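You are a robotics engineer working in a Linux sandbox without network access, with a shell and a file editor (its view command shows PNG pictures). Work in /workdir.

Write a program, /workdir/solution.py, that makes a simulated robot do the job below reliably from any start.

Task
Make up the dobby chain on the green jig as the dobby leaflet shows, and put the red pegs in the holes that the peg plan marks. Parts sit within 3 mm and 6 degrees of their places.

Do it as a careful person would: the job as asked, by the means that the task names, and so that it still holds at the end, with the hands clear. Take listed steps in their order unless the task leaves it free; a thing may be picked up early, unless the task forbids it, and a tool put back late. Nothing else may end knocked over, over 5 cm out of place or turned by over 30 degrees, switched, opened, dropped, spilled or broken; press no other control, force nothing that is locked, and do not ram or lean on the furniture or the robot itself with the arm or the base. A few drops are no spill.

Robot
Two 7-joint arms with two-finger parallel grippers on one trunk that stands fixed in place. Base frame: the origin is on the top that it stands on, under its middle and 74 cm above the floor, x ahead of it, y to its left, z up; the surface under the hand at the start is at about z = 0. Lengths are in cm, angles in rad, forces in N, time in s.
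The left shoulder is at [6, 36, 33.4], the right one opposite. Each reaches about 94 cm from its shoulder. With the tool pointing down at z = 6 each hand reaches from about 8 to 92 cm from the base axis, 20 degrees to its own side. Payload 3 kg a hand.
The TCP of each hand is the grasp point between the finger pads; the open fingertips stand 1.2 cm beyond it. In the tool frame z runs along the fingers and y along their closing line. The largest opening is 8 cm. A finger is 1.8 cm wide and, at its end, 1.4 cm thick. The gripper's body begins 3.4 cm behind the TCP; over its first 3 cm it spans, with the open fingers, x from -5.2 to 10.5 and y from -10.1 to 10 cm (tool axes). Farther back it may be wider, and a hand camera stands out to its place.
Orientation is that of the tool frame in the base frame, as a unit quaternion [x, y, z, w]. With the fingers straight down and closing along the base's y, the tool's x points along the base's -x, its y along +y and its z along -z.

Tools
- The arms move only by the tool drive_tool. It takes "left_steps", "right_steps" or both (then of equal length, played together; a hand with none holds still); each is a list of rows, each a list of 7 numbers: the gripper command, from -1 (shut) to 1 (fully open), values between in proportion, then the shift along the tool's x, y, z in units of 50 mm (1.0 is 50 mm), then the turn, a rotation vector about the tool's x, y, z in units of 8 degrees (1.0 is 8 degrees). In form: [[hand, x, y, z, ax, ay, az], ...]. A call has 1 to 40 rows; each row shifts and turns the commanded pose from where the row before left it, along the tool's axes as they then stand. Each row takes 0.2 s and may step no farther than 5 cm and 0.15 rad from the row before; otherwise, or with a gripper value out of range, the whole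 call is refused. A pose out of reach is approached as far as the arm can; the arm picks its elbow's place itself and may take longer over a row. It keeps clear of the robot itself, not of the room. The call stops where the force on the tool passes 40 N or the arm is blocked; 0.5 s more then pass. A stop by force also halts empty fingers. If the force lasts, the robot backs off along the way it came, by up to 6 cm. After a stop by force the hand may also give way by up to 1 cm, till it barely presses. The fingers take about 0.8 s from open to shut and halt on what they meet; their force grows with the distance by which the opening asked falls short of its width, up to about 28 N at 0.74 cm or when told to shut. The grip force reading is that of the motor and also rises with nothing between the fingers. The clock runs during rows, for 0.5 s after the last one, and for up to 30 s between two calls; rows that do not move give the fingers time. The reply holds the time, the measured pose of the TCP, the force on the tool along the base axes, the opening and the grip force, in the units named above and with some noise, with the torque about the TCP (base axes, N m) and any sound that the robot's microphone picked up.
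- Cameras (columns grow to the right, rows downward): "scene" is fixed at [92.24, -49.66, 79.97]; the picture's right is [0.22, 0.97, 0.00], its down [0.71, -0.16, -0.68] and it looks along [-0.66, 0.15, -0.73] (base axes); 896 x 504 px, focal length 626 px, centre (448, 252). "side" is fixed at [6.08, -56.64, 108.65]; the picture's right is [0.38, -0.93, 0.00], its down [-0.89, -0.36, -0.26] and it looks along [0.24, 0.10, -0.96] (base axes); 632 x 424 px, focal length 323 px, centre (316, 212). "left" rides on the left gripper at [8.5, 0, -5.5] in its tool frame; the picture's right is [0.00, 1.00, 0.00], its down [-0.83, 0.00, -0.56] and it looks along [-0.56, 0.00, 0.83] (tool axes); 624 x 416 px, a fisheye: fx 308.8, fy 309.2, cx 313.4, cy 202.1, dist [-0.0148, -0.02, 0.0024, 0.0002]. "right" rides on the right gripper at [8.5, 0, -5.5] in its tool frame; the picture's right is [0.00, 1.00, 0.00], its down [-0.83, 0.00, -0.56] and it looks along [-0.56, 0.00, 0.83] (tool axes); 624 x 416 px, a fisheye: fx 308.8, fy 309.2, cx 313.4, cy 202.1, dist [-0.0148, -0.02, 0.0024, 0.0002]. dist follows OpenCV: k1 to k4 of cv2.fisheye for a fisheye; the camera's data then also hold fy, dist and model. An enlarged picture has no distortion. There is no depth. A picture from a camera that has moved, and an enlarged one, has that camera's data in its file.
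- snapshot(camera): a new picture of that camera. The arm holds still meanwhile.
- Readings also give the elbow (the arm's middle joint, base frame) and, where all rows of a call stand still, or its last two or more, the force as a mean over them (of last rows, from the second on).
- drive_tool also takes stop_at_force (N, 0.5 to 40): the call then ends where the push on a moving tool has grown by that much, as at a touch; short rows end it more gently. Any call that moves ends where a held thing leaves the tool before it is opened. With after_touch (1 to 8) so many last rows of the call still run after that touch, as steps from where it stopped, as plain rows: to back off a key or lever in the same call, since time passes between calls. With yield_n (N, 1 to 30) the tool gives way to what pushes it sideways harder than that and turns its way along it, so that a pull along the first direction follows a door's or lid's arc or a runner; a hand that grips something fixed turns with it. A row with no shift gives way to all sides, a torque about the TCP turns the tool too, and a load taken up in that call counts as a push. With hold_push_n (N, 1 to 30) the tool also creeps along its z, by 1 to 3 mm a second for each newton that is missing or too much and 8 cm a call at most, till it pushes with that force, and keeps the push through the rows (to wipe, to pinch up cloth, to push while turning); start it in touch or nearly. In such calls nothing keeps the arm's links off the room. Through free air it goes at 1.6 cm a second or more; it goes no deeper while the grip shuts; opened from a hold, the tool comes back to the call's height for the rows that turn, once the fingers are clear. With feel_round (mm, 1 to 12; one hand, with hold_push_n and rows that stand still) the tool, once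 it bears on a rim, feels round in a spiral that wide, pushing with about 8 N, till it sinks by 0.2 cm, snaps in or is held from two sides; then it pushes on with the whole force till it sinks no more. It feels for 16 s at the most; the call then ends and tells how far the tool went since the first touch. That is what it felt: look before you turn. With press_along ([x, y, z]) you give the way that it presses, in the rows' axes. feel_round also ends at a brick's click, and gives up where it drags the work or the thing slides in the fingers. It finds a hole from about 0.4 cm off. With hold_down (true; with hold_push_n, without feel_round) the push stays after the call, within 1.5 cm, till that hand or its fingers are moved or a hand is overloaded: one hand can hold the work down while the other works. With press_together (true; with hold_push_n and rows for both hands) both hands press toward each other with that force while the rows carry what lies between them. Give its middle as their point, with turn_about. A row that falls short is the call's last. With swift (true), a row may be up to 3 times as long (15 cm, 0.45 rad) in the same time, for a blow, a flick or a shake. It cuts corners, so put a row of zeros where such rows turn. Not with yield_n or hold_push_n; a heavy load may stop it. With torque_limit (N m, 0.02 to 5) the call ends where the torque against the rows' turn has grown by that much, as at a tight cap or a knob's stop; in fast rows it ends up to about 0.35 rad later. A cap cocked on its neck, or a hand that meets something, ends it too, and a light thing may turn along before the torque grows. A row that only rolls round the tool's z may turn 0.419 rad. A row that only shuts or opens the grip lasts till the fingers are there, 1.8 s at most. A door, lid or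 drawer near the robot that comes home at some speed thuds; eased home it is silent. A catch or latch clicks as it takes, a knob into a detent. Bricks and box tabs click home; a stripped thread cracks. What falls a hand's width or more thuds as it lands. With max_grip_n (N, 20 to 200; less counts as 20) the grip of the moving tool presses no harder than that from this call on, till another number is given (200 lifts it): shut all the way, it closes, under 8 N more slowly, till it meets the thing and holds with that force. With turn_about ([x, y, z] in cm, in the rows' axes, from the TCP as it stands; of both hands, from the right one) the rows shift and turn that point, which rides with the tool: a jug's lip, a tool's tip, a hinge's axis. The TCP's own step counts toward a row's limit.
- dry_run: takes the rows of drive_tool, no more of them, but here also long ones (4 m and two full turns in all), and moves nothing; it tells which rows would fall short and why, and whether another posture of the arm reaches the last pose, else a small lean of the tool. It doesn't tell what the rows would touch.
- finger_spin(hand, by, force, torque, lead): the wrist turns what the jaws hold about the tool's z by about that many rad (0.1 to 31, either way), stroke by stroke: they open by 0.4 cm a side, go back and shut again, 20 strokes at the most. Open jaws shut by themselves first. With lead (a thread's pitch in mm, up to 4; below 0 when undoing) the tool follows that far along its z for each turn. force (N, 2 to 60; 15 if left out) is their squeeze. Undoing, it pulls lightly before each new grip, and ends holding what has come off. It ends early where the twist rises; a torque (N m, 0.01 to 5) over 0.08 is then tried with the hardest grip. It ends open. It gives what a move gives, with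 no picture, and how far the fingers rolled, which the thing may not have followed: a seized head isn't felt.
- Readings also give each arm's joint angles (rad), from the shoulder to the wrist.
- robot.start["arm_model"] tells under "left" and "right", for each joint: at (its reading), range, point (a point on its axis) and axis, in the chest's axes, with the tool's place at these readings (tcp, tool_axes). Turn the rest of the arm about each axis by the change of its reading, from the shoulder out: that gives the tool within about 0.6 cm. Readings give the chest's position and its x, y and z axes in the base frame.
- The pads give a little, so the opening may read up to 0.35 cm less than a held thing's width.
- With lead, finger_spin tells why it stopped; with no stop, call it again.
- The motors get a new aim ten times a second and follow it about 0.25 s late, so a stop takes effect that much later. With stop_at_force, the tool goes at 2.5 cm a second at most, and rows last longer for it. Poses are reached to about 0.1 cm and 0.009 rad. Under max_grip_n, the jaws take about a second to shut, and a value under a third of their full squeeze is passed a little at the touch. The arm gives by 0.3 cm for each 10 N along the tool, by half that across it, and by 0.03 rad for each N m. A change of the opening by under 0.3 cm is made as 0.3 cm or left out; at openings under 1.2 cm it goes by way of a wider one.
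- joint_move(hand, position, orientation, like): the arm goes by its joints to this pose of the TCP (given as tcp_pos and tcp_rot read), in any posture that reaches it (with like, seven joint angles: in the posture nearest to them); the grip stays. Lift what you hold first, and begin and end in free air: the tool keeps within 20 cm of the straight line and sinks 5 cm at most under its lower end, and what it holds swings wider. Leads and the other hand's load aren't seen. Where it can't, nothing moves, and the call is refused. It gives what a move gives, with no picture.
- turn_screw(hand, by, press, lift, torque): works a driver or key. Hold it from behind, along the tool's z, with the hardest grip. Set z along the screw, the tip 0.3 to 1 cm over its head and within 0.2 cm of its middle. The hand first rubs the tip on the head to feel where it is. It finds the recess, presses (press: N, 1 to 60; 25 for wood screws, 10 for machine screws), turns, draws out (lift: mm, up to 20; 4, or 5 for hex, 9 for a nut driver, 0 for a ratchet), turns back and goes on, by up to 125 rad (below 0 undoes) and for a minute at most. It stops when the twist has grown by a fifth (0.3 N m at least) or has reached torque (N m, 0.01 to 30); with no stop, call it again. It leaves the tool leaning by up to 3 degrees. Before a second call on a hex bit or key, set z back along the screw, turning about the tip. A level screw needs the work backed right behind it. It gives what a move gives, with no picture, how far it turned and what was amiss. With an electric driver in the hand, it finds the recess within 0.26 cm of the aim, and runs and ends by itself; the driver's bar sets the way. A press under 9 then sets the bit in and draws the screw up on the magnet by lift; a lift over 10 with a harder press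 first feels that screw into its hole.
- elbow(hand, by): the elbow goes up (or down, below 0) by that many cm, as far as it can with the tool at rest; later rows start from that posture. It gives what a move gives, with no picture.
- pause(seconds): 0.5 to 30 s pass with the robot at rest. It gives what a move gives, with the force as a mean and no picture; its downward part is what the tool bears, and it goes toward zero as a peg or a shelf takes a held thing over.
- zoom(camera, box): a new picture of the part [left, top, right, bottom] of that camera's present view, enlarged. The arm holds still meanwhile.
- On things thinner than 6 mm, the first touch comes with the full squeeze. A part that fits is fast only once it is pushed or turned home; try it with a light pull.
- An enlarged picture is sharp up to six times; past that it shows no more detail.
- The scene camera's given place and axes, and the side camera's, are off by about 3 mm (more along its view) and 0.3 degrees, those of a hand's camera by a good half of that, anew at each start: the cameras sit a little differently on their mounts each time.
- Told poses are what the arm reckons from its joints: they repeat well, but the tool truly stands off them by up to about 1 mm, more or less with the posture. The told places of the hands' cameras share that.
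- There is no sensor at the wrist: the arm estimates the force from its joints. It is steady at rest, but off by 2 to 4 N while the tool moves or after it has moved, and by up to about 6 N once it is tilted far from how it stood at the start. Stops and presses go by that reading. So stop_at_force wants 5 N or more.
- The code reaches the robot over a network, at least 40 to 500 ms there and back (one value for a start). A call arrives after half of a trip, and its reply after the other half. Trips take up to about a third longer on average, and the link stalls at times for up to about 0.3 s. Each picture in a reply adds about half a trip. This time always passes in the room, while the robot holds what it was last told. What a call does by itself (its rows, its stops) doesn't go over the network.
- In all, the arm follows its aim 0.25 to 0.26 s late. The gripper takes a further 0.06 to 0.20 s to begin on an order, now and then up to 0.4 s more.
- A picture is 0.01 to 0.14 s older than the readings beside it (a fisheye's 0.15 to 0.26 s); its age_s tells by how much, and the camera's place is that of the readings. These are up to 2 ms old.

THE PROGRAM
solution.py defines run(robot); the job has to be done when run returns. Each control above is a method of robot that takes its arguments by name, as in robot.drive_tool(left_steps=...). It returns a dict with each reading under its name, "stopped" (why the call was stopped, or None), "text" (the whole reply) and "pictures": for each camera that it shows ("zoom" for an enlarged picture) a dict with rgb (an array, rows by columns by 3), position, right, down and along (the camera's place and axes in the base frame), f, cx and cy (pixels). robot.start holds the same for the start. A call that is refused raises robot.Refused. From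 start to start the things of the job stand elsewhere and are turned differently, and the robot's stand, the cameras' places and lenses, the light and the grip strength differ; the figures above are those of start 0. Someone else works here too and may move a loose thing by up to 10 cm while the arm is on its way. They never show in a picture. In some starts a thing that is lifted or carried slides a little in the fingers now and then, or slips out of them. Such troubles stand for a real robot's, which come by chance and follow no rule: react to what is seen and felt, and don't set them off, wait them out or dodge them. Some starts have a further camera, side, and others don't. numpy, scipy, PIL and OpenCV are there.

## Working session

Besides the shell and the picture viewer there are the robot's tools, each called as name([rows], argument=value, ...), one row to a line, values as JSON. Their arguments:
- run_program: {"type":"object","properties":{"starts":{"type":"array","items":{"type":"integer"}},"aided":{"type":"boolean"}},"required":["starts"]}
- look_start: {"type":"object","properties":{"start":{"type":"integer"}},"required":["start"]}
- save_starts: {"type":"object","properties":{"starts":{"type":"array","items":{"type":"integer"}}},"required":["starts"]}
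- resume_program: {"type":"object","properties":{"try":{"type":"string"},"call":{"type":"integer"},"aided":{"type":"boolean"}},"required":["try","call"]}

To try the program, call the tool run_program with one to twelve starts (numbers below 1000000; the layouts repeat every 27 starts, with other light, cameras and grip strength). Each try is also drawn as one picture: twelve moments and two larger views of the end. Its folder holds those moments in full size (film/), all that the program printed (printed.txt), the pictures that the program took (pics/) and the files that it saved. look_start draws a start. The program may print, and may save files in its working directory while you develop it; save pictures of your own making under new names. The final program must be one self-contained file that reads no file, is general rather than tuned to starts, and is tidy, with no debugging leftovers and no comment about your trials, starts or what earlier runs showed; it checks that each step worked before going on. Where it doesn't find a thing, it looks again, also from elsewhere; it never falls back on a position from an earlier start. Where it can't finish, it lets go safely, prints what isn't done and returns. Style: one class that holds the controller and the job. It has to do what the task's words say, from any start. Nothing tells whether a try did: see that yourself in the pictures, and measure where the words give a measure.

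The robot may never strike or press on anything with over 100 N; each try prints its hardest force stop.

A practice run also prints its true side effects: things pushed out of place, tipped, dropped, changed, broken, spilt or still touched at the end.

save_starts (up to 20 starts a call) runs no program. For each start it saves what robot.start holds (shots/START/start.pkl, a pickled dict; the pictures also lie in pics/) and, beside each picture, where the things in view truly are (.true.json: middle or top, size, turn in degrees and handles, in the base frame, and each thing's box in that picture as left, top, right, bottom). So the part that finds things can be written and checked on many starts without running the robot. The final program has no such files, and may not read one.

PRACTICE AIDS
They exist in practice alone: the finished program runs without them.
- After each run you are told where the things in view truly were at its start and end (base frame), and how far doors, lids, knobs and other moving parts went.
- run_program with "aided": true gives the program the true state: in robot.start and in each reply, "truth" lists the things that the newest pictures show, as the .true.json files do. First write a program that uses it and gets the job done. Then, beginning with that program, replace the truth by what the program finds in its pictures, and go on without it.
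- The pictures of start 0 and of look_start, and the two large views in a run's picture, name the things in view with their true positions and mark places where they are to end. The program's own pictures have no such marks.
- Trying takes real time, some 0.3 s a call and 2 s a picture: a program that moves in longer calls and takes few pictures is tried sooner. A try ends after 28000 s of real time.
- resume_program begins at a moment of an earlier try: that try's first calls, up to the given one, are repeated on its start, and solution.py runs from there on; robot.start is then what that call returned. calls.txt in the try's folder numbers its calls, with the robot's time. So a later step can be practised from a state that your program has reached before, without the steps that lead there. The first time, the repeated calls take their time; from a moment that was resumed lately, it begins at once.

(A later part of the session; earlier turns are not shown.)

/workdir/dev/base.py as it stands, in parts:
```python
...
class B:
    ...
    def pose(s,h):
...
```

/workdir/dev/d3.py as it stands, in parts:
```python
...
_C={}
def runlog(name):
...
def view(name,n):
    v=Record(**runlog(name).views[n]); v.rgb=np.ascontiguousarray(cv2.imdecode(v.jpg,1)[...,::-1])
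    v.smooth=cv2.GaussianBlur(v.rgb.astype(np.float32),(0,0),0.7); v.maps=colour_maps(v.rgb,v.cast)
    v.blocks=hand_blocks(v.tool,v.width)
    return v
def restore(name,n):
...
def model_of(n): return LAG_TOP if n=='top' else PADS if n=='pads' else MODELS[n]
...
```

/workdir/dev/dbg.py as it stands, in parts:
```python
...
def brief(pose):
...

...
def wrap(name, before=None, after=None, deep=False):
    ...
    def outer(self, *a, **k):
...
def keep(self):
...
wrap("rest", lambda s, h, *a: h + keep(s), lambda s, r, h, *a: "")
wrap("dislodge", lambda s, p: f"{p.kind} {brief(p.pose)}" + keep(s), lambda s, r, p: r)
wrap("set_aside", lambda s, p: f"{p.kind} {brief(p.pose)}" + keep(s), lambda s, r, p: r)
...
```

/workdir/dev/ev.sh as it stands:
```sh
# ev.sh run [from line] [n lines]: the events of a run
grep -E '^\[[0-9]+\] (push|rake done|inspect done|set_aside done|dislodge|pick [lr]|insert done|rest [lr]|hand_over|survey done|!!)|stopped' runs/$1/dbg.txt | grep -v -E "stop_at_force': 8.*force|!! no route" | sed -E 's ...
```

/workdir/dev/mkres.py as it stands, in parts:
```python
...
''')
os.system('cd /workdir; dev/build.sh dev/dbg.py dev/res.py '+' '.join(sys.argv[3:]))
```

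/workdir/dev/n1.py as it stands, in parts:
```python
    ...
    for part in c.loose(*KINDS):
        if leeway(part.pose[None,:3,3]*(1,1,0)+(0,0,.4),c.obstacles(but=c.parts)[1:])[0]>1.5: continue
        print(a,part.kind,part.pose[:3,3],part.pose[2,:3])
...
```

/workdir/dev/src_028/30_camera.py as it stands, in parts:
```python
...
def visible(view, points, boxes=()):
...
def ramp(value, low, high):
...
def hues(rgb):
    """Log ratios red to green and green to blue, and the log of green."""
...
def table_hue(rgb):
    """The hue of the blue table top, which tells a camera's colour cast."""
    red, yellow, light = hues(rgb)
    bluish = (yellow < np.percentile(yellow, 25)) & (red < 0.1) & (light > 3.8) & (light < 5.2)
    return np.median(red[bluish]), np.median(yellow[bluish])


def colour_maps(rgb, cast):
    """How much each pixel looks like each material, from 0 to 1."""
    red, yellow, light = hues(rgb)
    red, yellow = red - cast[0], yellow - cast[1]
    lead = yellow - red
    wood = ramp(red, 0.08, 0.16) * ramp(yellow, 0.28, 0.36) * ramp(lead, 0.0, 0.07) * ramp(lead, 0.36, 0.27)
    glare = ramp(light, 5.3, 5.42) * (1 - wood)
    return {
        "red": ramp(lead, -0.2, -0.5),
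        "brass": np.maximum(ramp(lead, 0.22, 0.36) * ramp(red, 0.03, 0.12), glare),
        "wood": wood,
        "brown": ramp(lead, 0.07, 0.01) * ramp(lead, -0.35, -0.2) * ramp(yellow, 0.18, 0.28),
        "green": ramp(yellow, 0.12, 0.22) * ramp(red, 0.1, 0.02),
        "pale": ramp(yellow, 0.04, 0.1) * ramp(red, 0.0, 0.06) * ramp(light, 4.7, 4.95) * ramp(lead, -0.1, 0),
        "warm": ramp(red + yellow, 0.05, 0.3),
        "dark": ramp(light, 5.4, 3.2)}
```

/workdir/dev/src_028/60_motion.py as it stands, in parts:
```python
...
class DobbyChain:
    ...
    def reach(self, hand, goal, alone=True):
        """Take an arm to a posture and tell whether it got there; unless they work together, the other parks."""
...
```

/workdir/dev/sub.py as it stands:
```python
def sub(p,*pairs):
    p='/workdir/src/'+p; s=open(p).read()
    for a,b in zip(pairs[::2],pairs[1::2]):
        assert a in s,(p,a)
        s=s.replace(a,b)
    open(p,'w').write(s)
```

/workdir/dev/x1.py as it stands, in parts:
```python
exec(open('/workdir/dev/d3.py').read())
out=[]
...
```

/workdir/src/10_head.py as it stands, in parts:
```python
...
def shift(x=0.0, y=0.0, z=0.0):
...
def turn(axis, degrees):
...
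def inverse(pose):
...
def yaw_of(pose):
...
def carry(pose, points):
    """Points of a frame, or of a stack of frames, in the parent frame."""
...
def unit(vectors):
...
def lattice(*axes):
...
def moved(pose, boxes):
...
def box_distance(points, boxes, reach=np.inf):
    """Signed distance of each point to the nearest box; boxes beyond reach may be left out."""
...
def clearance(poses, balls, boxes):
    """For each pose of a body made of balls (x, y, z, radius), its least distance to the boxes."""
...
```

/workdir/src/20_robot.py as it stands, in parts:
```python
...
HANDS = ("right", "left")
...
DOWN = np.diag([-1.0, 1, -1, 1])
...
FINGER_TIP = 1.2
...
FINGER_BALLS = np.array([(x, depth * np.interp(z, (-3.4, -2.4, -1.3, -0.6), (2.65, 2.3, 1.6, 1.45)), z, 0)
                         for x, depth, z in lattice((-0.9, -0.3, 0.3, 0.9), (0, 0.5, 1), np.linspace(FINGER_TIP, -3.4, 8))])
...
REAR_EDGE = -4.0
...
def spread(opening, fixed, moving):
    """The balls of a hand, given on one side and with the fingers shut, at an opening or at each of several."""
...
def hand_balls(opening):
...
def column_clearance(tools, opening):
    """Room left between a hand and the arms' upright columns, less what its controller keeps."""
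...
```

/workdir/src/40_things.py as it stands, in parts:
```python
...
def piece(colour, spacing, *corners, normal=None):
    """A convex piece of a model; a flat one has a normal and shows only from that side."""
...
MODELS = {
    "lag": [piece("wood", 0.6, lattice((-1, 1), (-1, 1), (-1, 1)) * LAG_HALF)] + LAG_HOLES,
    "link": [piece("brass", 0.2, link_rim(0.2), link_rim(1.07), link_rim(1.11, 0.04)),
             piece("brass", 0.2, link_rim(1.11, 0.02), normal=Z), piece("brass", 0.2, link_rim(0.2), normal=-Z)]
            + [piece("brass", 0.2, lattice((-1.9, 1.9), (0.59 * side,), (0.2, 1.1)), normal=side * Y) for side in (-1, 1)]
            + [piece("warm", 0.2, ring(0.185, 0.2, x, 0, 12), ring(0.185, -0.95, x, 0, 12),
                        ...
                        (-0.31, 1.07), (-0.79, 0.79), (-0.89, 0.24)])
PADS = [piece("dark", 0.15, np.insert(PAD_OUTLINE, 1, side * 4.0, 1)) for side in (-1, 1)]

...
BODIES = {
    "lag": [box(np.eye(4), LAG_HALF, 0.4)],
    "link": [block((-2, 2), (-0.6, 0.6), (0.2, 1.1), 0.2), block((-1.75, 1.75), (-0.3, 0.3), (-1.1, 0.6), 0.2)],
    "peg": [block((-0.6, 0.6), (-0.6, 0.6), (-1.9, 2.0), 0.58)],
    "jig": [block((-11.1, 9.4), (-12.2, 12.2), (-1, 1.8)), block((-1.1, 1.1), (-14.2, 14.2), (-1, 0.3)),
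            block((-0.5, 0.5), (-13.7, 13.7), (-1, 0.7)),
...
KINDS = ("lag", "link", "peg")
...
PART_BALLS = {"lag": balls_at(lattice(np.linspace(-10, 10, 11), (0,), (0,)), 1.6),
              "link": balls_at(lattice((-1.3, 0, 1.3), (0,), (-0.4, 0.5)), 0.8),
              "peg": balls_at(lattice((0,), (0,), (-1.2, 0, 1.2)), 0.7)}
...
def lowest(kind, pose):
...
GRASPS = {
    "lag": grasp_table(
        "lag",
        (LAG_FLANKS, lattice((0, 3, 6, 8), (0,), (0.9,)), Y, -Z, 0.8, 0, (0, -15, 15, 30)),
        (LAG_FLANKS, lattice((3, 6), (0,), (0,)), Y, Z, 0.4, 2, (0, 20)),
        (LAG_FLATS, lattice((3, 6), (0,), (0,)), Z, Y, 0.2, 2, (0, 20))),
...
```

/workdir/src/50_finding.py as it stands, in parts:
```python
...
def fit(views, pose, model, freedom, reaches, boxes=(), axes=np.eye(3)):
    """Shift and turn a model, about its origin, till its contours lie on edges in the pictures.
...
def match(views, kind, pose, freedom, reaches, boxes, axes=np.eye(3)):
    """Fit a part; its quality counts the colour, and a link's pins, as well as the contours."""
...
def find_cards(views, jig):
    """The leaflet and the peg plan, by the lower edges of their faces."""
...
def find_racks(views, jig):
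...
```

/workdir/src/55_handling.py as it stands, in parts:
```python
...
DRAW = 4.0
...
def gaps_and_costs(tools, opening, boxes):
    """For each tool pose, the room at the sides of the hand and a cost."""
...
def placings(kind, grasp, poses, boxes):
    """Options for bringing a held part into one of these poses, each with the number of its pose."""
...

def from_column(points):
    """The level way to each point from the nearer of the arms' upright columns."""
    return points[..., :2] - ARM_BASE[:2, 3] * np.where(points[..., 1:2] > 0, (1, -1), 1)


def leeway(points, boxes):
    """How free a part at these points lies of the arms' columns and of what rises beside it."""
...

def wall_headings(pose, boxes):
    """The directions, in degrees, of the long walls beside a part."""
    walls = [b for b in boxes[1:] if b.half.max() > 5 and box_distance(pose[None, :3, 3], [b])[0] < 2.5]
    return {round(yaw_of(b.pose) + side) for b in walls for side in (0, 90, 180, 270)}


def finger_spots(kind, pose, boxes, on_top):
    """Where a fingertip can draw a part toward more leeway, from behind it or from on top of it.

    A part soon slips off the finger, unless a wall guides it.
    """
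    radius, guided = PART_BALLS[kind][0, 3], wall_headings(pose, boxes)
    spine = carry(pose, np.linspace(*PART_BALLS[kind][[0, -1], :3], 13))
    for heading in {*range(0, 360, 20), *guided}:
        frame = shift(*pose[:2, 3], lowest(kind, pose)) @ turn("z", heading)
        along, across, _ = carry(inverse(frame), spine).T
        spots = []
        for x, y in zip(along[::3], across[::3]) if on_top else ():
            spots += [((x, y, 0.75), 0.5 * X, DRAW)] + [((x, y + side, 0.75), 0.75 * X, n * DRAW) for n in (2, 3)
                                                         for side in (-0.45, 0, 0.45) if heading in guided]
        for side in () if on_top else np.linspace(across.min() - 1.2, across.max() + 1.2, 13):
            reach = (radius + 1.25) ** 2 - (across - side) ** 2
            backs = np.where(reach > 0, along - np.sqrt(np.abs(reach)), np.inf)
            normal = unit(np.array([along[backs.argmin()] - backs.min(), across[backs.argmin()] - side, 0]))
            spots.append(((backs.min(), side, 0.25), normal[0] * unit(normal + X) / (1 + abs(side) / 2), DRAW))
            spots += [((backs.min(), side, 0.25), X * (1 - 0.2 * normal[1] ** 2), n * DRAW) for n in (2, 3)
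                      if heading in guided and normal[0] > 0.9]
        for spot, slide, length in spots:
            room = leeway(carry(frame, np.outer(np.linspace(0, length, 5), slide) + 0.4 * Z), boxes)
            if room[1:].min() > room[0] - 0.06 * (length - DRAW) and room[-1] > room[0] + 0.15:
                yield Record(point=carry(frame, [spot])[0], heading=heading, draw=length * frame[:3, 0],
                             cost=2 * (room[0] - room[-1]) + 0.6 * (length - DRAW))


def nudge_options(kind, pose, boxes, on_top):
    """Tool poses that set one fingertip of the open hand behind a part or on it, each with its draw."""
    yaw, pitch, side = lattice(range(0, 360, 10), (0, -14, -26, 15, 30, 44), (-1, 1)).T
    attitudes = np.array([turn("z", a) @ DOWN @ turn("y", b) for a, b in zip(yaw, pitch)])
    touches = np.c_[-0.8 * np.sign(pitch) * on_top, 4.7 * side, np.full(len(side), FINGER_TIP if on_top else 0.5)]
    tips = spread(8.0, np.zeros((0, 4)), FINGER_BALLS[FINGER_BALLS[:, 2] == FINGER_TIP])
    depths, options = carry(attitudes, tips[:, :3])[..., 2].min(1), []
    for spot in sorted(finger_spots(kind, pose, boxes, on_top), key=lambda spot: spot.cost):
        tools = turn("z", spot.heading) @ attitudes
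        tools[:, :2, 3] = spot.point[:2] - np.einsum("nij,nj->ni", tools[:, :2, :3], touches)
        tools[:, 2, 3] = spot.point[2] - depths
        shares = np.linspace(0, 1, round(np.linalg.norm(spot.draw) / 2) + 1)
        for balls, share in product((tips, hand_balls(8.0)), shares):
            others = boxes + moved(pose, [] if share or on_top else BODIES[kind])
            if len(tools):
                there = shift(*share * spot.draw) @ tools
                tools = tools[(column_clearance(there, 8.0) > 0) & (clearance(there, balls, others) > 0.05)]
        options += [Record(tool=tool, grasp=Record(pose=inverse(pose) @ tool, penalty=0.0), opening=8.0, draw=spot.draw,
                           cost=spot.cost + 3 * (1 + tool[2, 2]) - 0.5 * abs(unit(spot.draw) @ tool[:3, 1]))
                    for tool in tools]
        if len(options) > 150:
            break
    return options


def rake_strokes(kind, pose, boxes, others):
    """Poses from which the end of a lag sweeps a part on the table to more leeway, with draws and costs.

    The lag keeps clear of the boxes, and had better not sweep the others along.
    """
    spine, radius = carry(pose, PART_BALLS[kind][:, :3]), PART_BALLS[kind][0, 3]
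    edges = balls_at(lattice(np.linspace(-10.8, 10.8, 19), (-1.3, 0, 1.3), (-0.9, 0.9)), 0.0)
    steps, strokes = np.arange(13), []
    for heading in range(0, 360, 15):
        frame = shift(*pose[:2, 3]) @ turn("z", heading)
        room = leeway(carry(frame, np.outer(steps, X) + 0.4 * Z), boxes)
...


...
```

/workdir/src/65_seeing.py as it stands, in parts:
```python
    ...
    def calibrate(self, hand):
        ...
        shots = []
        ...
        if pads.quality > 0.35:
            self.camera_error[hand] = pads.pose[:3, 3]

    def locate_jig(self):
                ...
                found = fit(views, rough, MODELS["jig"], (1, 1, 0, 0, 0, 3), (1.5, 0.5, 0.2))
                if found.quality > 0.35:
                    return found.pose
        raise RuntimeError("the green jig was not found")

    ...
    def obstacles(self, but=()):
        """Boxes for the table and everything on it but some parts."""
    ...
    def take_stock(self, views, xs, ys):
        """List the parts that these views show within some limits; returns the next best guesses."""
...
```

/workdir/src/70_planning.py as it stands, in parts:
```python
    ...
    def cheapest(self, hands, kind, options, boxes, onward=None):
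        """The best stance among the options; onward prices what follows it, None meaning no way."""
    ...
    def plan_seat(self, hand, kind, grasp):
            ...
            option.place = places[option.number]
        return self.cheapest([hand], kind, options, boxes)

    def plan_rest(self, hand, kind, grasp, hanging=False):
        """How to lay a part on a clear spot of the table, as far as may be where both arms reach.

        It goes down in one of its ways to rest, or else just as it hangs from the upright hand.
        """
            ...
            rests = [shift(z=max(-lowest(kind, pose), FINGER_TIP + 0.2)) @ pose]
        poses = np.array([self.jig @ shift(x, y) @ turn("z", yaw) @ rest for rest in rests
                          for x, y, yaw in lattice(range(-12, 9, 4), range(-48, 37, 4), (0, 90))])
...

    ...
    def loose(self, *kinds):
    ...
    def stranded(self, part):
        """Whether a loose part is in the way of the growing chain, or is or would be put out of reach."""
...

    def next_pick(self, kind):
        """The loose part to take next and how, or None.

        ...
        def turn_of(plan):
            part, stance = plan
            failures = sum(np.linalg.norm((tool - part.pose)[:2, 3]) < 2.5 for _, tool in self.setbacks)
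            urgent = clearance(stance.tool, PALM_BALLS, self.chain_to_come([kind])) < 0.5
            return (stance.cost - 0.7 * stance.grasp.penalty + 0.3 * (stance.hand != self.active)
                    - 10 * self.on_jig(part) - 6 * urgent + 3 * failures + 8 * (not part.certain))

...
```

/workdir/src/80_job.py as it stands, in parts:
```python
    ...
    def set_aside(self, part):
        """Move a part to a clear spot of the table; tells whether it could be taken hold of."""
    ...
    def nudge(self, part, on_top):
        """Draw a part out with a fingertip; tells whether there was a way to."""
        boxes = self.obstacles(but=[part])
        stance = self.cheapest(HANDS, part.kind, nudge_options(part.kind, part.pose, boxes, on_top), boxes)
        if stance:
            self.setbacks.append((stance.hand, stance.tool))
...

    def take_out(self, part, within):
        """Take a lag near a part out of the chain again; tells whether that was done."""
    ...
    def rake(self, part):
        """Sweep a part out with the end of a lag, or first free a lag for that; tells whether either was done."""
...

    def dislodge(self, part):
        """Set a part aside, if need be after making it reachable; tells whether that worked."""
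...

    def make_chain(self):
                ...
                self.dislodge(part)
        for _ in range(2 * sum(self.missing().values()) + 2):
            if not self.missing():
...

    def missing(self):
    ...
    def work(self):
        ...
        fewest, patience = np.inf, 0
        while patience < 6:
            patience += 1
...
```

View /workdir/dev/v.png

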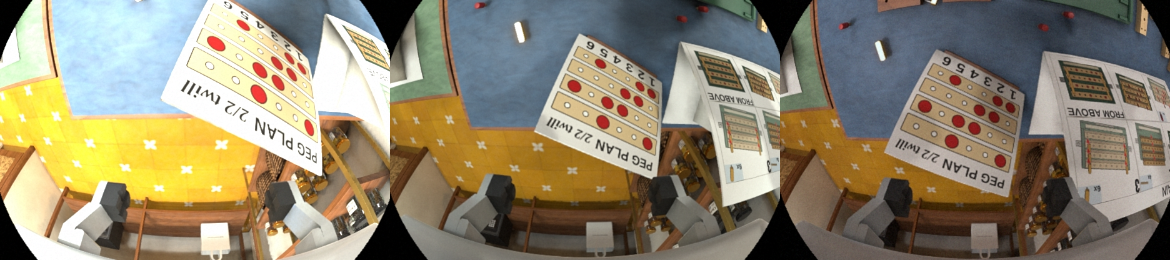

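save_starts(starts=[1000,1001,1002,1003,1004,1005,1006,1007,1008,1009,1010,1011,1012,1013,1014,1015,1016,1017,1018,1019])

```text
shots/1000: start.pkl, pics/000_scene.true.json, pics/000_right.true.json, pics/000_left.true.json, pics/000_side.true.json
shots/1001: start.pkl, pics/000_scene.true.json, pics/000_right.true.json, pics/000_left.true.json, pics/000_side.true.json
shots/1002: start.pkl, pics/000_scene.true.json, pics/000_right.true.json, pics/000_left.true.json, pics/000_side.true.json
shots/1003: start.pkl, pics/000_scene.true.json, pics/000_right.true.json, pics/000_left.true.json, pics/000_side.true.json
shots/1004: start.pkl, pics/000_scene.true.json, pics/000_right.true.json, pics/000_left.true.json, pics/000_side.true.json
shots/1005: start.pkl, pics/000_scene.true.json, pics/000_right.true.json, pics/000_left.true.json, pics/000_side.true.json
shots/1006: start.pkl, pics/000_scene.true.json, pics/000_right.true.json, pics/000_left.true.json, pics/000_side.true.json
shots/1007: start.pkl, pics/000_scene.true.json, pics/000_right.true.json, pics/000_left.true.json, pics/000_side.true.json
shots/1008: start.pkl, pics/000_scene.true.json, pics/000_right.true.json, pics/000_left.true.json, pics/000_side.true.json
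shots/1009: start.pkl, pics/000_scene.true.json, pics/000_right.true.json, pics/000_left.true.json, pics/000_side.true.json
shots/1010: start.pkl, pics/000_scene.true.json, pics/000_right.true.json, pics/000_left.true.json, pics/000_side.true.json
shots/1011: start.pkl, pics/000_scene.true.json, pics/000_right.true.json, pics/000_left.true.json, pics/000_side.true.json
shots/1012: start.pkl, pics/000_scene.true.json, pics/000_right.true.json, pics/000_left.true.json, pics/000_side.true.json
shots/1013: start.pkl, pics/000_scene.true.json, pics/000_right.true.json, pics/000_left.true.json, pics/000_side.true.json
shots/1014: start.pkl, pics/000_scene.true.json, pics/000_right.true.json, pics/000_left.true.json, pics/000_side.true.json
shots/1015: start.pkl, pics/000_scene.true.json, pics/000_right.true.json, pics/000_left.true.json, pics/000_side.true.json
shots/1016: start.pkl, pics/000_scene.true.json, pics/000_right.true.json, pics/000_left.true.json, pics/000_side.true.json
shots/1017: start.pkl, pics/000_scene.true.json, pics/000_right.true.json, pics/000_left.true.json, pics/000_side.true.json
shots/1018: start.pkl, pics/000_scene.true.json, pics/000_right.true.json, pics/000_left.true.json, pics/000_side.true.json
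shots/1019: start.pkl, pics/000_scene.true.json, pics/000_right.true.json, pics/000_left.true.json, pics/000_side.true.json
```

save_starts(starts=[1020,1021,1022,1023,1024,1025,1026,1027,1028,1029,1030,1031,1032,1033,1034,1035,1036,1037,1038,1039])

```text
shots/1020: start.pkl, pics/000_scene.true.json, pics/000_right.true.json, pics/000_left.true.json, pics/000_side.true.json
shots/1021: start.pkl, pics/000_scene.true.json, pics/000_right.true.json, pics/000_left.true.json, pics/000_side.true.json
shots/1022: start.pkl, pics/000_scene.true.json, pics/000_right.true.json, pics/000_left.true.json, pics/000_side.true.json
shots/1023: start.pkl, pics/000_scene.true.json, pics/000_right.true.json, pics/000_left.true.json, pics/000_side.true.json
shots/1024: start.pkl, pics/000_scene.true.json, pics/000_right.true.json, pics/000_left.true.json, pics/000_side.true.json
shots/1025: start.pkl, pics/000_scene.true.json, pics/000_right.true.json, pics/000_left.true.json, pics/000_side.true.json
shots/1026: start.pkl, pics/000_scene.true.json, pics/000_right.true.json, pics/000_left.true.json, pics/000_side.true.json
shots/1027: start.pkl, pics/000_scene.true.json, pics/000_right.true.json, pics/000_left.true.json, pics/000_side.true.json
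shots/1028: start.pkl, pics/000_scene.true.json, pics/000_right.true.json, pics/000_left.true.json, pics/000_side.true.json
shots/1029: start.pkl, pics/000_scene.true.json, pics/000_right.true.json, pics/000_left.true.json, pics/000_side.true.json
shots/1030: start.pkl, pics/000_scene.true.json, pics/000_right.true.json, pics/000_left.true.json, pics/000_side.true.json
shots/1031: start.pkl, pics/000_scene.true.json, pics/000_right.true.json, pics/000_left.true.json, pics/000_side.true.json
shots/1032: start.pkl, pics/000_scene.true.json, pics/000_right.true.json, pics/000_left.true.json, pics/000_side.true.json
shots/1033: start.pkl, pics/000_scene.true.json, pics/000_right.true.json, pics/000_left.true.json, pics/000_side.true.json
shots/1034: start.pkl, pics/000_scene.true.json, pics/000_right.true.json, pics/000_left.true.json, pics/000_side.true.json
shots/1035: start.pkl, pics/000_scene.true.json, pics/000_right.true.json, pics/000_left.true.json, pics/000_side.true.json
shots/1036: start.pkl, pics/000_scene.true.json, pics/000_right.true.json, pics/000_left.true.json, pics/000_side.true.json
shots/1037: start.pkl, pics/000_scene.true.json, pics/000_right.true.json, pics/000_left.true.json, pics/000_side.true.json
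shots/1038: start.pkl, pics/000_scene.true.json, pics/000_right.true.json, pics/000_left.true.json, pics/000_side.true.json
shots/1039: start.pkl, pics/000_scene.true.json, pics/000_right.true.json, pics/000_left.true.json, pics/000_side.true.json
```

```bash
cd /workdir && python3 - <<'EOF'
import glob,cv2,numpy as np
o=[]
for f in glob.glob('/workdir/shots/*/pics/000_left.png')+glob.glob('/workdir/shots/*/pics/000_right.png'):
    im=cv2.imread(f).astype(float); m=(im[...,0]>1.1*im[...,1])&(im[...,1]>1.1*im[...,2])&(im[...,1]>20)
    g=np.percentile(im[60:350,150:470,1],[50,90])
    o.append((int(np.median(im[m][:,1])) if m.sum()>2000 else 0,int(g[0]),f.split('/')[3]+f[-6]))
o.sort(); p=[x for x in o if x[0]]; print(p[:6],p[-12:],len(p),len(o),[x for x in o if not x[0]],sep='\n')
EOF
```

```text
[(59, 64, '9f'), (69, 72, '1035f'), (69, 97, '1000f'), (70, 78, '1038f'), (72, 75, '1038h'), (73, 81, '1011f')]
[(119, 123, '12h'), (125, 130, '6h'), (125, 139, '1h'), (127, 138, '1020h'), (127, 142, '1012h'), (129, 137, '1034h'), (129, 143, '10h'), (131, 137, '8h'), (131, 141, '1039h'), (132, 153, '1006h'), (136, 126, '19h'), (218, 225, '25h')]
142
144
[(0, 113, '1002f'), (0, 135, '1021f')]
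```

```bash
cd /workdir && python3 - <<'EOF'
exec(open('dev/sub.py').read())
sub('30_camera.py','''    """The hue of the blue table top, which tells a camera's colour cast."""
    red, yellow, light = hues(rgb)
    bluish = (yellow < np.percentile(yellow, 25)) & (red < 0.1) & (light > 3.8) & (light < 5.2)
    return np.median(red[bluish]), np.median(yellow[bluish])
''','''    """The hue and brightness of the blue table top, which tell a camera's colour cast and exposure."""
    red, yellow, light = hues(rgb)
    bluish = (yellow < np.percentile(yellow, 25)) & (red < 0.1) & (light > 3.5) & (rgb[..., 2] < 250)
    return np.median(red[bluish]), np.median(yellow[bluish]), np.median(light[bluish])
''','''    glare = ramp(light, 5.3, 5.42) * (1 - wood)
''','''    # Where the whole picture is overexposed, wood and paper burn out; otherwise only glints on brass do.
    burnt = ramp(cast[2], 4.85, 5.1) * ramp(light, 5.45, 5.53)
    wood = np.maximum(wood, burnt * ramp(red, 0.04, 0.1) * ramp(lead, 0.36, 0.27))
    glare = ramp(light, 5.3, 5.42) * ramp(red, 0.04, 0.1) * (1 - wood)
''','''        "pale": ramp(yellow, 0.04, 0.1) * ramp(red, 0.0, 0.06) * ramp(light, 4.7, 4.95) * ramp(lead, -0.1, 0),
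''','''        "pale": (ramp(yellow, 0.04, 0.1) * ramp(red, 0.0, 0.06) * ramp(light, 4.7, 4.95)
                 * np.maximum(ramp(lead, -0.1, 0), burnt)),
''')
s=open('dev/d3.py').read()
s=s.replace("v.maps=colour_maps(v.rgb,v.cast)","v.cast=np.r_[v.cast,5.3 if (name,v.hand)==('029_start25','right') else 4.6][:3]; v.maps=colour_maps(v.rgb,v.cast)")
open('dev/d3.py','w').write(s)
EOF
cat > dev/x2.py <<'EOF'
exec(open('/workdir/dev/d3.py').read())
np.set_printoptions(precision=2,suppress=True,linewidth=200)
name='029_start25'; L=runlog(name)
c=restore(name,178)
print([np.round(table_hue(view(name,n).rgb),2) for n in L.views if n<=25])
for f in L.fits:
    if f.n in (34,239,298,491,584):
        V=[view(name,n) for n in f.views]
        r=match(V,f.name,f.pose,f.freedom,f.reaches,f.boxes) if f.name=='lag' else fit(V,f.pose,model_of(f.name),f.freedom,f.reaches,f.boxes); print(f.n,f.name,round(r.quality,2))
V=[view(name,n) for n in L.views if 34<n<=64]; print([v.hand for v in V])
print({k:p[:3,3] for k,p in find_cards(V,c.jig).items()},[p[:3,3] for p in find_racks(V,c.jig)])
x,y=c.jig[:2,3]; c.parts=[]; sp=c.take_stock(V,(REAR_EDGE,x+29),(y-57,y+52))
for p in c.parts: print(p.kind,p.pose[:3,3],p.certain,end=' | ')
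EOF
python3 dev/x2.py
```

```text
[array([-0.24, -0.18,  4.62], dtype=float32), array([-0.19, -0.14,  5.25], dtype=float32)]
34 jig 0.36
239 lag 0.55
298 lag 0.53
491 lag 0.54
584 lag 0.54
['right', 'right', 'right', 'right', 'right', 'right', 'left', 'left', 'left']
{'leaflet': array([53.07, 20.26,  0.  ]), 'plan': array([ 57.43, -12.07,   0.  ])} [array([ 33.52, -26.45,   0.  ]), array([ 33.52, -14.84,   0.  ])]
lag [39.36 44.63  0.9 ] True | lag [27.36 29.68  0.9 ] True | lag [35.58 36.88  0.9 ] True | lag [32.72 24.34  0.9 ] True | link [ 9.56 -0.93  1.1 ] False | link [ 17.92 -27.15   1.1 ] False | link [ 21.29 -36.51   1.1 ] False | link [ 42.21 -20.47   0.59] False | link [ 51.45 -30.91   1.1 ] False | link [19.23  4.18  1.1 ] False | peg [15.87 -5.16  1.8 ] True | peg [ 15.13 -19.08   1.8 ] True | peg [11.35  3.5   1.8 ] True | peg [ 25.76 -35.34   1.8 ] True | peg [44.71  2.71  1.8 ] True | peg [47.81 -1.92  1.8 ] True | peg [14.71 11.44  1.8 ] True | peg [10.   -7.93  1.8 ] True | peg [ 36.64 -36.87   1.8 ] False | peg [ 44.89 -38.6    1.8 ] False | 
```

```bash
cd /workdir && cat > dev/e2.py <<'EOF'
exec(open('/workdir/dev/d3.py').read())
np.set_printoptions(precision=3,suppress=True,linewidth=200)
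NM={"link":"brass link","peg":"dobby peg","lag":"dobby lag"}
R={}
for name in sys.argv[1:]:
    L=runlog(name)
    for n,d in L.views.items():
        if d['load'] is not None or d['width']<7.5: continue
        T=[t for t in d['truth'] if t['name']=='dobby peg' and t.get('tilt')==0 and abs(t['centre'][2]-1.8)<.1]
        if not T: continue
        v=None
        for t in T:
            p=np.array(t['centre']); way=p-d['origin']; dist=np.linalg.norm(way)
            if way[2]/dist>-.8 or unit(way)@d['axes'][2]<.9: continue
            v=v or view(name,n)
            if not visible(v,p[None])[0]: continue
            f=match([v],'peg',shift(*p),(.4,.4,0,0,0,0),(.7,.3),())
            if f.quality<.45: continue
            x=unit(d['tool'][:2,0]); e=(f.pose[:3,3]-p)[:2]
            R.setdefault((d['hand'],0 if dist<19.5 else 1 if dist<27 else 2,x[0]<-.5),[]).append([e@x,e@[x[1],-x[0]]])
    if name in _C:
        for f in L.fits:
            if f.name=='jig': R.setdefault(('jig',L.views[f.views[0]]['hand'],0),[]).append((f.result[:2,3]-np.round(f.result[:2,3]-(.5,0))-(.5,0)))
    del _C[name]
for k in sorted(R): print(k,len(R[k]),np.median(R[k],0),np.std(R[k],0))
EOF
python3 dev/e2.py $(ls runs | grep -E '02[89]_')
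```

```text
('jig', 'right', 0) 18 [-0.07  -0.047] [0.077 0.092]
('left', 0, np.False_) 20 [-0.107 -0.004] [0.061 0.063]
('left', 0, np.True_) 23 [-0.119  0.045] [0.056 0.062]
('left', 1, np.False_) 11 [-0.06  -0.021] [0.051 0.073]
('left', 1, np.True_) 30 [-0.111 -0.01 ] [0.067 0.048]
('left', 2, np.False_) 1 [0.061 0.06 ] [0. 0.]
('left', 2, np.True_) 177 [ 0.02  -0.042] [0.081 0.071]
('right', 0, np.False_) 20 [-0.014  0.005] [0.069 0.063]
('right', 0, np.True_) 24 [-0.029  0.03 ] [0.052 0.046]
('right', 1, np.False_) 6 [-0.03   0.012] [0.027 0.025]
('right', 1, np.True_) 46 [0.023 0.044] [0.059 0.043]
('right', 2, np.False_) 2 [-0.028 -0.056] [0.028 0.069]
('right', 2, np.True_) 397 [ 0.058 -0.038] [0.104 0.094]
```

```bash
cd /workdir && python3 - <<'EOF'
exec(open('dev/sub.py').read())
sub('65_seeing.py','self.camera_error[hand] = pads.pose[:3, 3]','self.camera_error[hand] = pads.pose[:3, 3] - PAD_OFFSET[hand] * X',
'''                if found.quality > 0.35:
                    return found.pose''','''                if found.quality > 0.27:
                    return found.pose''')
sub('40_things.py','''PADS = [piece(''','''PAD_OFFSET = {"right": 0.0, "left": 0.09}
PADS = [piece(''')
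sub('55_handling.py','for side in (-0.45, 0, 0.45) if heading','for side in (-0.6, 0, 0.6) if heading',
'''        options += [Record(tool=tool, grasp=Record(pose=inverse(pose) @ tool, penalty=0.0), opening=8.0, draw=spot.draw,
                           cost=spot.cost + 3 * (1 + tool[2, 2]) - 0.5 * abs(unit(spot.draw) @ tool[:3, 1]))
                    for tool in tools]
''','''        for tool, cost in zip(tools, gaps_and_costs(tools, 8.0, boxes)[1]):
            options.append(Record(tool=tool, grasp=Record(pose=inverse(pose) @ tool, penalty=0.0), opening=8.0,
                                  draw=spot.draw, cost=spot.cost + cost - 0.5 * abs(unit(spot.draw) @ tool[:3, 1])))
''','''def from_column(points):''','''def clear_poses(kind, rests, jig, boxes):
    """Some poses for a part on clear spots of the table, spread out but near where both arms reach, and their costs."""
    spots = carry(jig, lattice(range(-20, 15, 2), range(-48, 37, 2), (0,)))
    spots = spots[box_distance(spots + Z, boxes) > 2.5]
    poses, costs = [], []
    for rest, yaw in product(rests, (0, 90)):
        tried = np.tile(turn("z", yaw_of(jig) + yaw) @ rest, (len(spots), 1, 1))
        tried[:, :3, 3] += spots
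        room = clearance(tried, PART_BALLS[kind], boxes)
        cost = 0.1 * np.linalg.norm(spots - (34, 0, 0), axis=1) + 3 * np.maximum(4 - room, 0)
        order = np.argsort(cost)
        firsts = np.sort(np.unique(spots[order] // 7, axis=0, return_index=True)[1])
        best = [n for n in order[firsts[:7]] if room[n] > 1.5]
        poses, costs = poses + list(tried[best]), costs + list(cost[best])
    return np.reshape(poses, (-1, 4, 4)), costs


def from_column(points):''')
s=open('src/70_planning.py').read()
a=s.index('        poses = np.array([self.jig @ shift(x, y) @ turn'); b=s.index('        return self.cheapest([hand], kind, options, boxes)',a)
s=s[:a]+'''        poses, costs = clear_poses(kind, rests, self.jig, boxes[1:])
        options = placings(kind, grasp, poses, boxes)
        for option in options:
            option.cost += costs[option.number]
'''+s[b:]
open('src/70_planning.py','w').write(s)
sub('70_planning.py','''        """How to lay a part on a clear spot of the table, as far as may be where both arms reach.
''','''        """How to lay a part on a clear spot of the table.
''','''            failures = sum(np.linalg.norm((tool - part.pose)[:2, 3]) < 2.5 for _, tool in self.setbacks)
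''','','3 * failures + 8','3 * self.failures(part) + 8','''    def next_pick(self, kind):''','''    def failures(self, part):
        return sum(np.linalg.norm((tool - part.pose)[:2, 3]) < 2.5 for _, tool in self.setbacks)

    def next_pick(self, kind):''')
s=open('src/80_job.py').read()
a=s.index('    def dislodge(self'); b=s.index('        for _ in range(2 * sum(self.missing()')
s=s[:a]+'''    def loosen(self, part):
        """Take one step toward making a part easier to reach; tells whether there was one."""
        done = self.nudge(part, False) or self.rake(part) or self.nudge(part, True) or self.take_out(part, 2)
        if not any(other is part for other in self.parts):
            raise RuntimeError(f"a {part.kind} got out of sight")
        return done

    def dislodge(self, part, needed=lambda part: True):
        """Set a part aside, loosening it first for as long as that is needed; tells whether that worked."""
        for _ in range(7):
            if not needed(part) or self.set_aside(part):
                return True
            if not self.loosen(part):
                break
        return False

    def make_chain(self):
        """Fill the open places in the leaflet's order: lags, links, pegs."""
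        for part in self.loose(*KINDS):
            if part.certain and self.failures(part) % 3 == 2:
                self.setbacks.append((None, part.pose))
                self.loosen(part)
            if part.certain:
                self.dislodge(part, self.stranded)
'''+s[b:]
s=s.replace('while patience < 6','while patience < 8')
open('src/80_job.py','w').write(s)
s=open('dev/dbg.py').read()
s=s.replace('''wrap("dislodge", lambda s, p: f"{p.kind} {brief(p.pose)}" + keep(s), lambda s, r, p: r)''','''wrap("loosen", lambda s, p: f"{p.kind} {brief(p.pose)}" + keep(s), lambda s, r, p: r)''')
open('dev/dbg.py','w').write(s)
s=open('dev/ev.sh').read().replace('dislodge','loosen'); open('dev/ev.sh','w').write(s)
EOF
cat > dev/c5.py <<'EOF'
exec(open('/workdir/dev/d3.py').read())
np.set_printoptions(precision=2,suppress=True,linewidth=200)
for name,n in (('029_start57',313),('029_start62',858),('029_start66',202),('029_start24',200)):
    c=restore(name,n)
    for kind in KINDS:
        for h in HANDS:
            t=time.time(); st=c.plan_rest(h,kind,GRASPS[kind][0]); print(name[4:],kind,h,st and (st.tool[:3,3],round(st.price,1)),f'{time.time()-t:.2f}s',end=' | ')
    t=time.time(); print('\n',[(p.kind,p.pose[:2,3]) for p in c.loose(*KINDS) if c.stranded(p)],time.time()-t)
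EOF
python3 dev/c5.py | sed 's/np.float64//g; s/array//g'; python3 dev/n1.py 029_start66:305 029_start62:1800 | tail -14
```

```text
start57 lag right (([10.48, 13.79,  2.2 ]), (8.5)) 0.15s | start57 lag left (([10.48, 13.79,  2.2 ]), (12.0)) 0.16s | start57 link right (([12.46, 17.8 ,  2.68]), (3.2)) 0.09s | start57 link left (([10.6 , -6.21,  2.68]), (3.4)) 0.12s | start57 peg right (([42.5 ,  9.97,  3.3 ]), (2.7)) 0.36s | start57 peg left (([42.5 ,  9.97,  3.3 ]), (2.3)) 0.43s | 
 [] 5.903462648391724
start62 lag right (([27.41, 26.97,  2.2 ]), (3.7)) 0.13s | start62 lag left (([35.41, 26.94,  2.2 ]), (4.9)) 0.18s | start62 link right (([17.35,  7.  ,  2.68]), (2.2)) 0.10s | start62 link left (([17.3 , -9.  ,  2.68]), (2.0)) 0.07s | start62 peg right (([47.3 , -7.09,  3.3 ]), (1.8)) 0.34s | start62 peg left (([47.3 , -7.09,  3.3 ]), (1.6)) 0.37s | 
 [] 12.030651807785034
start66 lag right (([13.27, -6.08,  2.2 ]), (9.2)) 0.10s | start66 lag left (([13.26, -8.08,  2.2 ]), (7.8)) 0.07s | start66 link right (([15.3 , -0.09,  2.68]), (2.8)) 0.06s | start66 link left (([15.3 , -0.09,  2.68]), (3.1)) 0.06s | start66 peg right (([17.31,  1.9 ,  3.3 ]), (1.8)) 0.22s | start66 peg left (([17.3, -0.1,  3.3]), (2.5)) 0.21s | 
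 [('link', ([  5.03, -22.97])), ('peg', ([ 36.94, -10.84]))] 10.21971321105957
start24 lag right (([ 47.47, -35.09,   2.2 ]), (11.0)) 0.07s | start24 lag left (([47.37, 42.91,  2.2 ]), (10.0)) 0.07s | start24 link right (([39.39, 24.9 ,  2.68]), (4.1)) 0.06s | start24 link left (([39.39, 24.9 ,  2.68]), (4.0)) 0.06s | start24 peg right (([13.41, 10.87,  3.3 ]), (2.7)) 0.30s | start24 peg left (([47.4 , 20.91,  3.3 ]), (2.5)) 0.28s | 
 [] 6.784383773803711
       pick lag [35.2  39.43  0.9 ] left [0.08 0.   1.49] 15 price -1.9
    rake True 3.9s
       left finger [  9.83 -23.61   1.16] draw [2.   3.46 0.  ] cost -4.2 price -3.7 z [ 0.04 -0.24 -0.97] y [0.98 0.17 0.  ]
    top True 0.6s
029_start66:305 peg [33.07 16.11  1.8 ] [0. 0. 1.]
       right finger [35.02 15.91  0.68] draw [-3.76  1.37  0.  ] cost -6.6 price -6.4 z [ 0.   -0.26 -0.97] y [-1. -0.  0.]
    behind True 1.4s
    rake False 1.0s
       right finger [33.07 16.84  1.16] draw [-3.76  1.37  0.  ] cost -5.0 price -4.8 z [-0.    0.24 -0.97] y [-1. -0.  0.]
    top True 0.7s
029_start66:305 peg [ 36.94 -10.84   0.6 ] [-1.  0.  0.]
    behind False 1.6s
    rake False 1.2s
    top False 1.8s
```

```bash
cd /workdir && python3 - <<'EOF'
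s=open('src/55_handling.py').read()
a=s.index('def finger_spots'); b=s.index('def rake_strokes')
new='''def spots_on(kind, pose, guided):
    """Spots on a part from which a fingertip drags it along x, each with the part's slide and the length."""
    corners = MODELS[kind][0].corners
    size = np.ptp(corners, axis=0)
    spots = carry(pose, corners.mean(0) + np.outer((-0.3, 0, 0.3), size * (size == size.max())))
    spots[:, 2] = carry(pose, corners)[:, 2].max() - 0.3
    return [(spot, share * X, n * DRAW) for spot in spots for share, n in ((0.5, 1), (0.75, 2), (0.75, 3))
            if guided or n == 1]


def spots_behind(kind, pose, guided):
    """Spots from which a fingertip pushes a part along x, each with the part's slide and the length."""
    along, across, _ = carry(pose, np.linspace(*PART_BALLS[kind][[0, -1], :3], 13)).T
    spots = []
    for side in np.linspace(across.min() - 1.2, across.max() + 1.2, 13):
        reach = (PART_BALLS[kind][0, 3] + 1.25) ** 2 - (across - side) ** 2
        backs = np.where(reach > 0, along - np.sqrt(np.abs(reach)), np.inf)
        spot = np.array([backs.min(), side, lowest(kind, pose) + 0.25])
        normal = unit(np.array([along[backs.argmin()] - spot[0], across[backs.argmin()] - side, 0]))
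        spots.append((spot, normal[0] * unit(normal + X) / (1 + abs(side) / 2), DRAW))
        spots += [(spot, X * (1 - 0.2 * normal[1] ** 2), n * DRAW) for n in (2, 3) if guided and normal[0] > 0.9]
    return spots


def finger_strokes(kind, pose, boxes, on_top):
    """Strokes of a fingertip that bring a part more leeway; they are short unless a wall guides it."""
    walls = [b for b in boxes[1:] if b.half.max() > 5 and box_distance(pose[None, :3, 3], [b])[0] < 2.5]
    guided = {round(yaw_of(b.pose) + side) % 360 for b in walls for side in (0, 90, 180, 270)}
    for heading in {*range(0, 360, 20), *guided}:
        frame = shift(*pose[:2, 3], lowest(kind, pose)) @ turn("z", heading)
        for spot, slide, length in (spots_on if on_top else spots_behind)(kind, inverse(frame) @ pose, heading in guided):
            room = leeway(carry(frame, np.outer(np.linspace(0, length, 5), slide) + 0.4 * Z), boxes)
            if room[1:].min() > room[0] - 0.06 * (length - DRAW) and room[-1] > room[0] + 0.15:
                yield Record(point=carry(frame, [spot])[0], heading=heading, draw=length * frame[:3, 0],
                             cost=2 * (room[0] - room[-1]) + 0.6 * (length - DRAW))


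def nudge_options(kind, pose, boxes, on_top):
    """Tool poses that set one fingertip of the open hand behind a part or on it, each with its draw."""
    attitudes, touches, options = [], [], []
    for yaw, pitch, side in product(range(0, 360, 10), (0, -14, -26, 15, 30, 44), (-4.7, 4.7)):
        for x in (0,) if not on_top else (-0.8 * np.sign(pitch),) if pitch else (-0.6, 0, 0.6):
            attitudes.append(turn("z", yaw) @ DOWN @ turn("y", pitch))
            touches.append((x, side, FINGER_TIP if on_top else 0.5))
    tips = spread(8.0, np.zeros((0, 4)), FINGER_BALLS[FINGER_BALLS[:, 2] == FINGER_TIP])
    depths = carry(np.array(attitudes), tips[:, :3])[..., 2].min(1)
    for stroke in sorted(finger_strokes(kind, pose, boxes, on_top), key=lambda stroke: stroke.cost):
        tools, draw = turn("z", stroke.heading) @ attitudes, stroke.draw
        tools[:, :2, 3] = stroke.point[:2] - np.einsum("nij,nj->ni", tools[:, :2, :3], touches)
        tools[:, 2, 3] = stroke.point[2] - depths
        for balls, share in product((tips, hand_balls(8.0)), np.linspace(0, 1, round(np.linalg.norm(draw) / 2) + 1)):
            if len(tools):
                there, others = shift(*share * draw) @ tools, boxes + moved(pose, [] if share or on_top else BODIES[kind])
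                tools = tools[(column_clearance(there, 8.0) > 0) & (clearance(there, balls, others) > 0.05)]
        for tool, cost in zip(tools, gaps_and_costs(tools, 8.0, boxes)[1]):
            options.append(Record(tool=tool, grasp=Record(pose=inverse(pose) @ tool, penalty=0.0), opening=8.0,
                                  draw=draw, cost=stroke.cost + cost - 0.5 * abs(unit(draw) @ tool[:3, 1])))
        if len(options) > 150:
            break
    return options


'''
a0=s.index('def wall_headings')
open('src/55_handling.py','w').write(s[:a0]+new+s[b:])
exec(open('dev/sub.py').read())
sub('80_job.py','''        boxes = self.obstacles(but=[part])
        stance = self.cheapest(HANDS, part.kind, nudge_options(part.kind, part.pose, boxes, on_top), boxes)
''','''        if on_top and part.kind == "link" and part.pose[2, 2] < -0.5:
            return False
        boxes = self.obstacles(but=[part])
        stance = self.cheapest(HANDS, part.kind, nudge_options(part.kind, part.pose, boxes, on_top), boxes)
''')
EOF
sed -i "s/if leeway(part.pose/if (os.environ.get('K') and part.kind!=os.environ['K']) or leeway(part.pose/" dev/n1.py; K=peg python3 dev/n1.py 029_start66:305 028_start39:200 029_start62:1800 028_start30:874 | grep -A6 -E '0.6 \]' | cut -c1-150
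```

```text
029_start66:305 peg [ 36.94 -10.84   0.6 ] [-1.  0.  0.]
    behind False 1.6s
    rake False 0.7s
       right finger [ 38.81 -11.47   1.1 ] draw [ 3.06 -2.57  0.  ] cost -2.0 price -1.1 z [ 0.  0. -1.] y [-1.  0.  0.]
    top True 0.6s
028_start39:200 peg [32.98 16.14  2.1 ] [0. 0. 1.]
       left finger [34.91 15.74  0.96] draw [-3.76  1.37  0.  ] cost -7.2 price -6.5 z [-0.   -0.24 -0.97] y [ 1. -0.  0.]
--
028_start39:200 peg [ 36.86 -10.86   0.6 ] [-1.  0.  0.]
    behind False 2.0s
    rake False 0.8s
       left finger [ 37.4  -11.47   1.1 ] draw [ 3.06 -2.57  0.  ] cost -3.4 price -3.3 z [ 0.  0. -1.] y [ 1. -0.  0.]
    top True 0.9s
028_start30:874 peg [ 34.31 -15.63   0.6 ] [-1.  0.  0.]
       left finger [ 31.23 -16.27   0.45] draw [ 8.   -0.28  0.  ] cost 1.2 price 1.6 z [ 0.  0. -1.] y [ 1.   -0.03  0.  ]
    behind True 1.7s
    rake False 0.3s
       left finger [ 32.49 -16.02   1.1 ] draw [ 8.   -0.28  0.  ] cost 1.9 price 3.1 z [ 0.  0. -1.] y [-1.    0.03  0.  ]
    top True 0.5s
```

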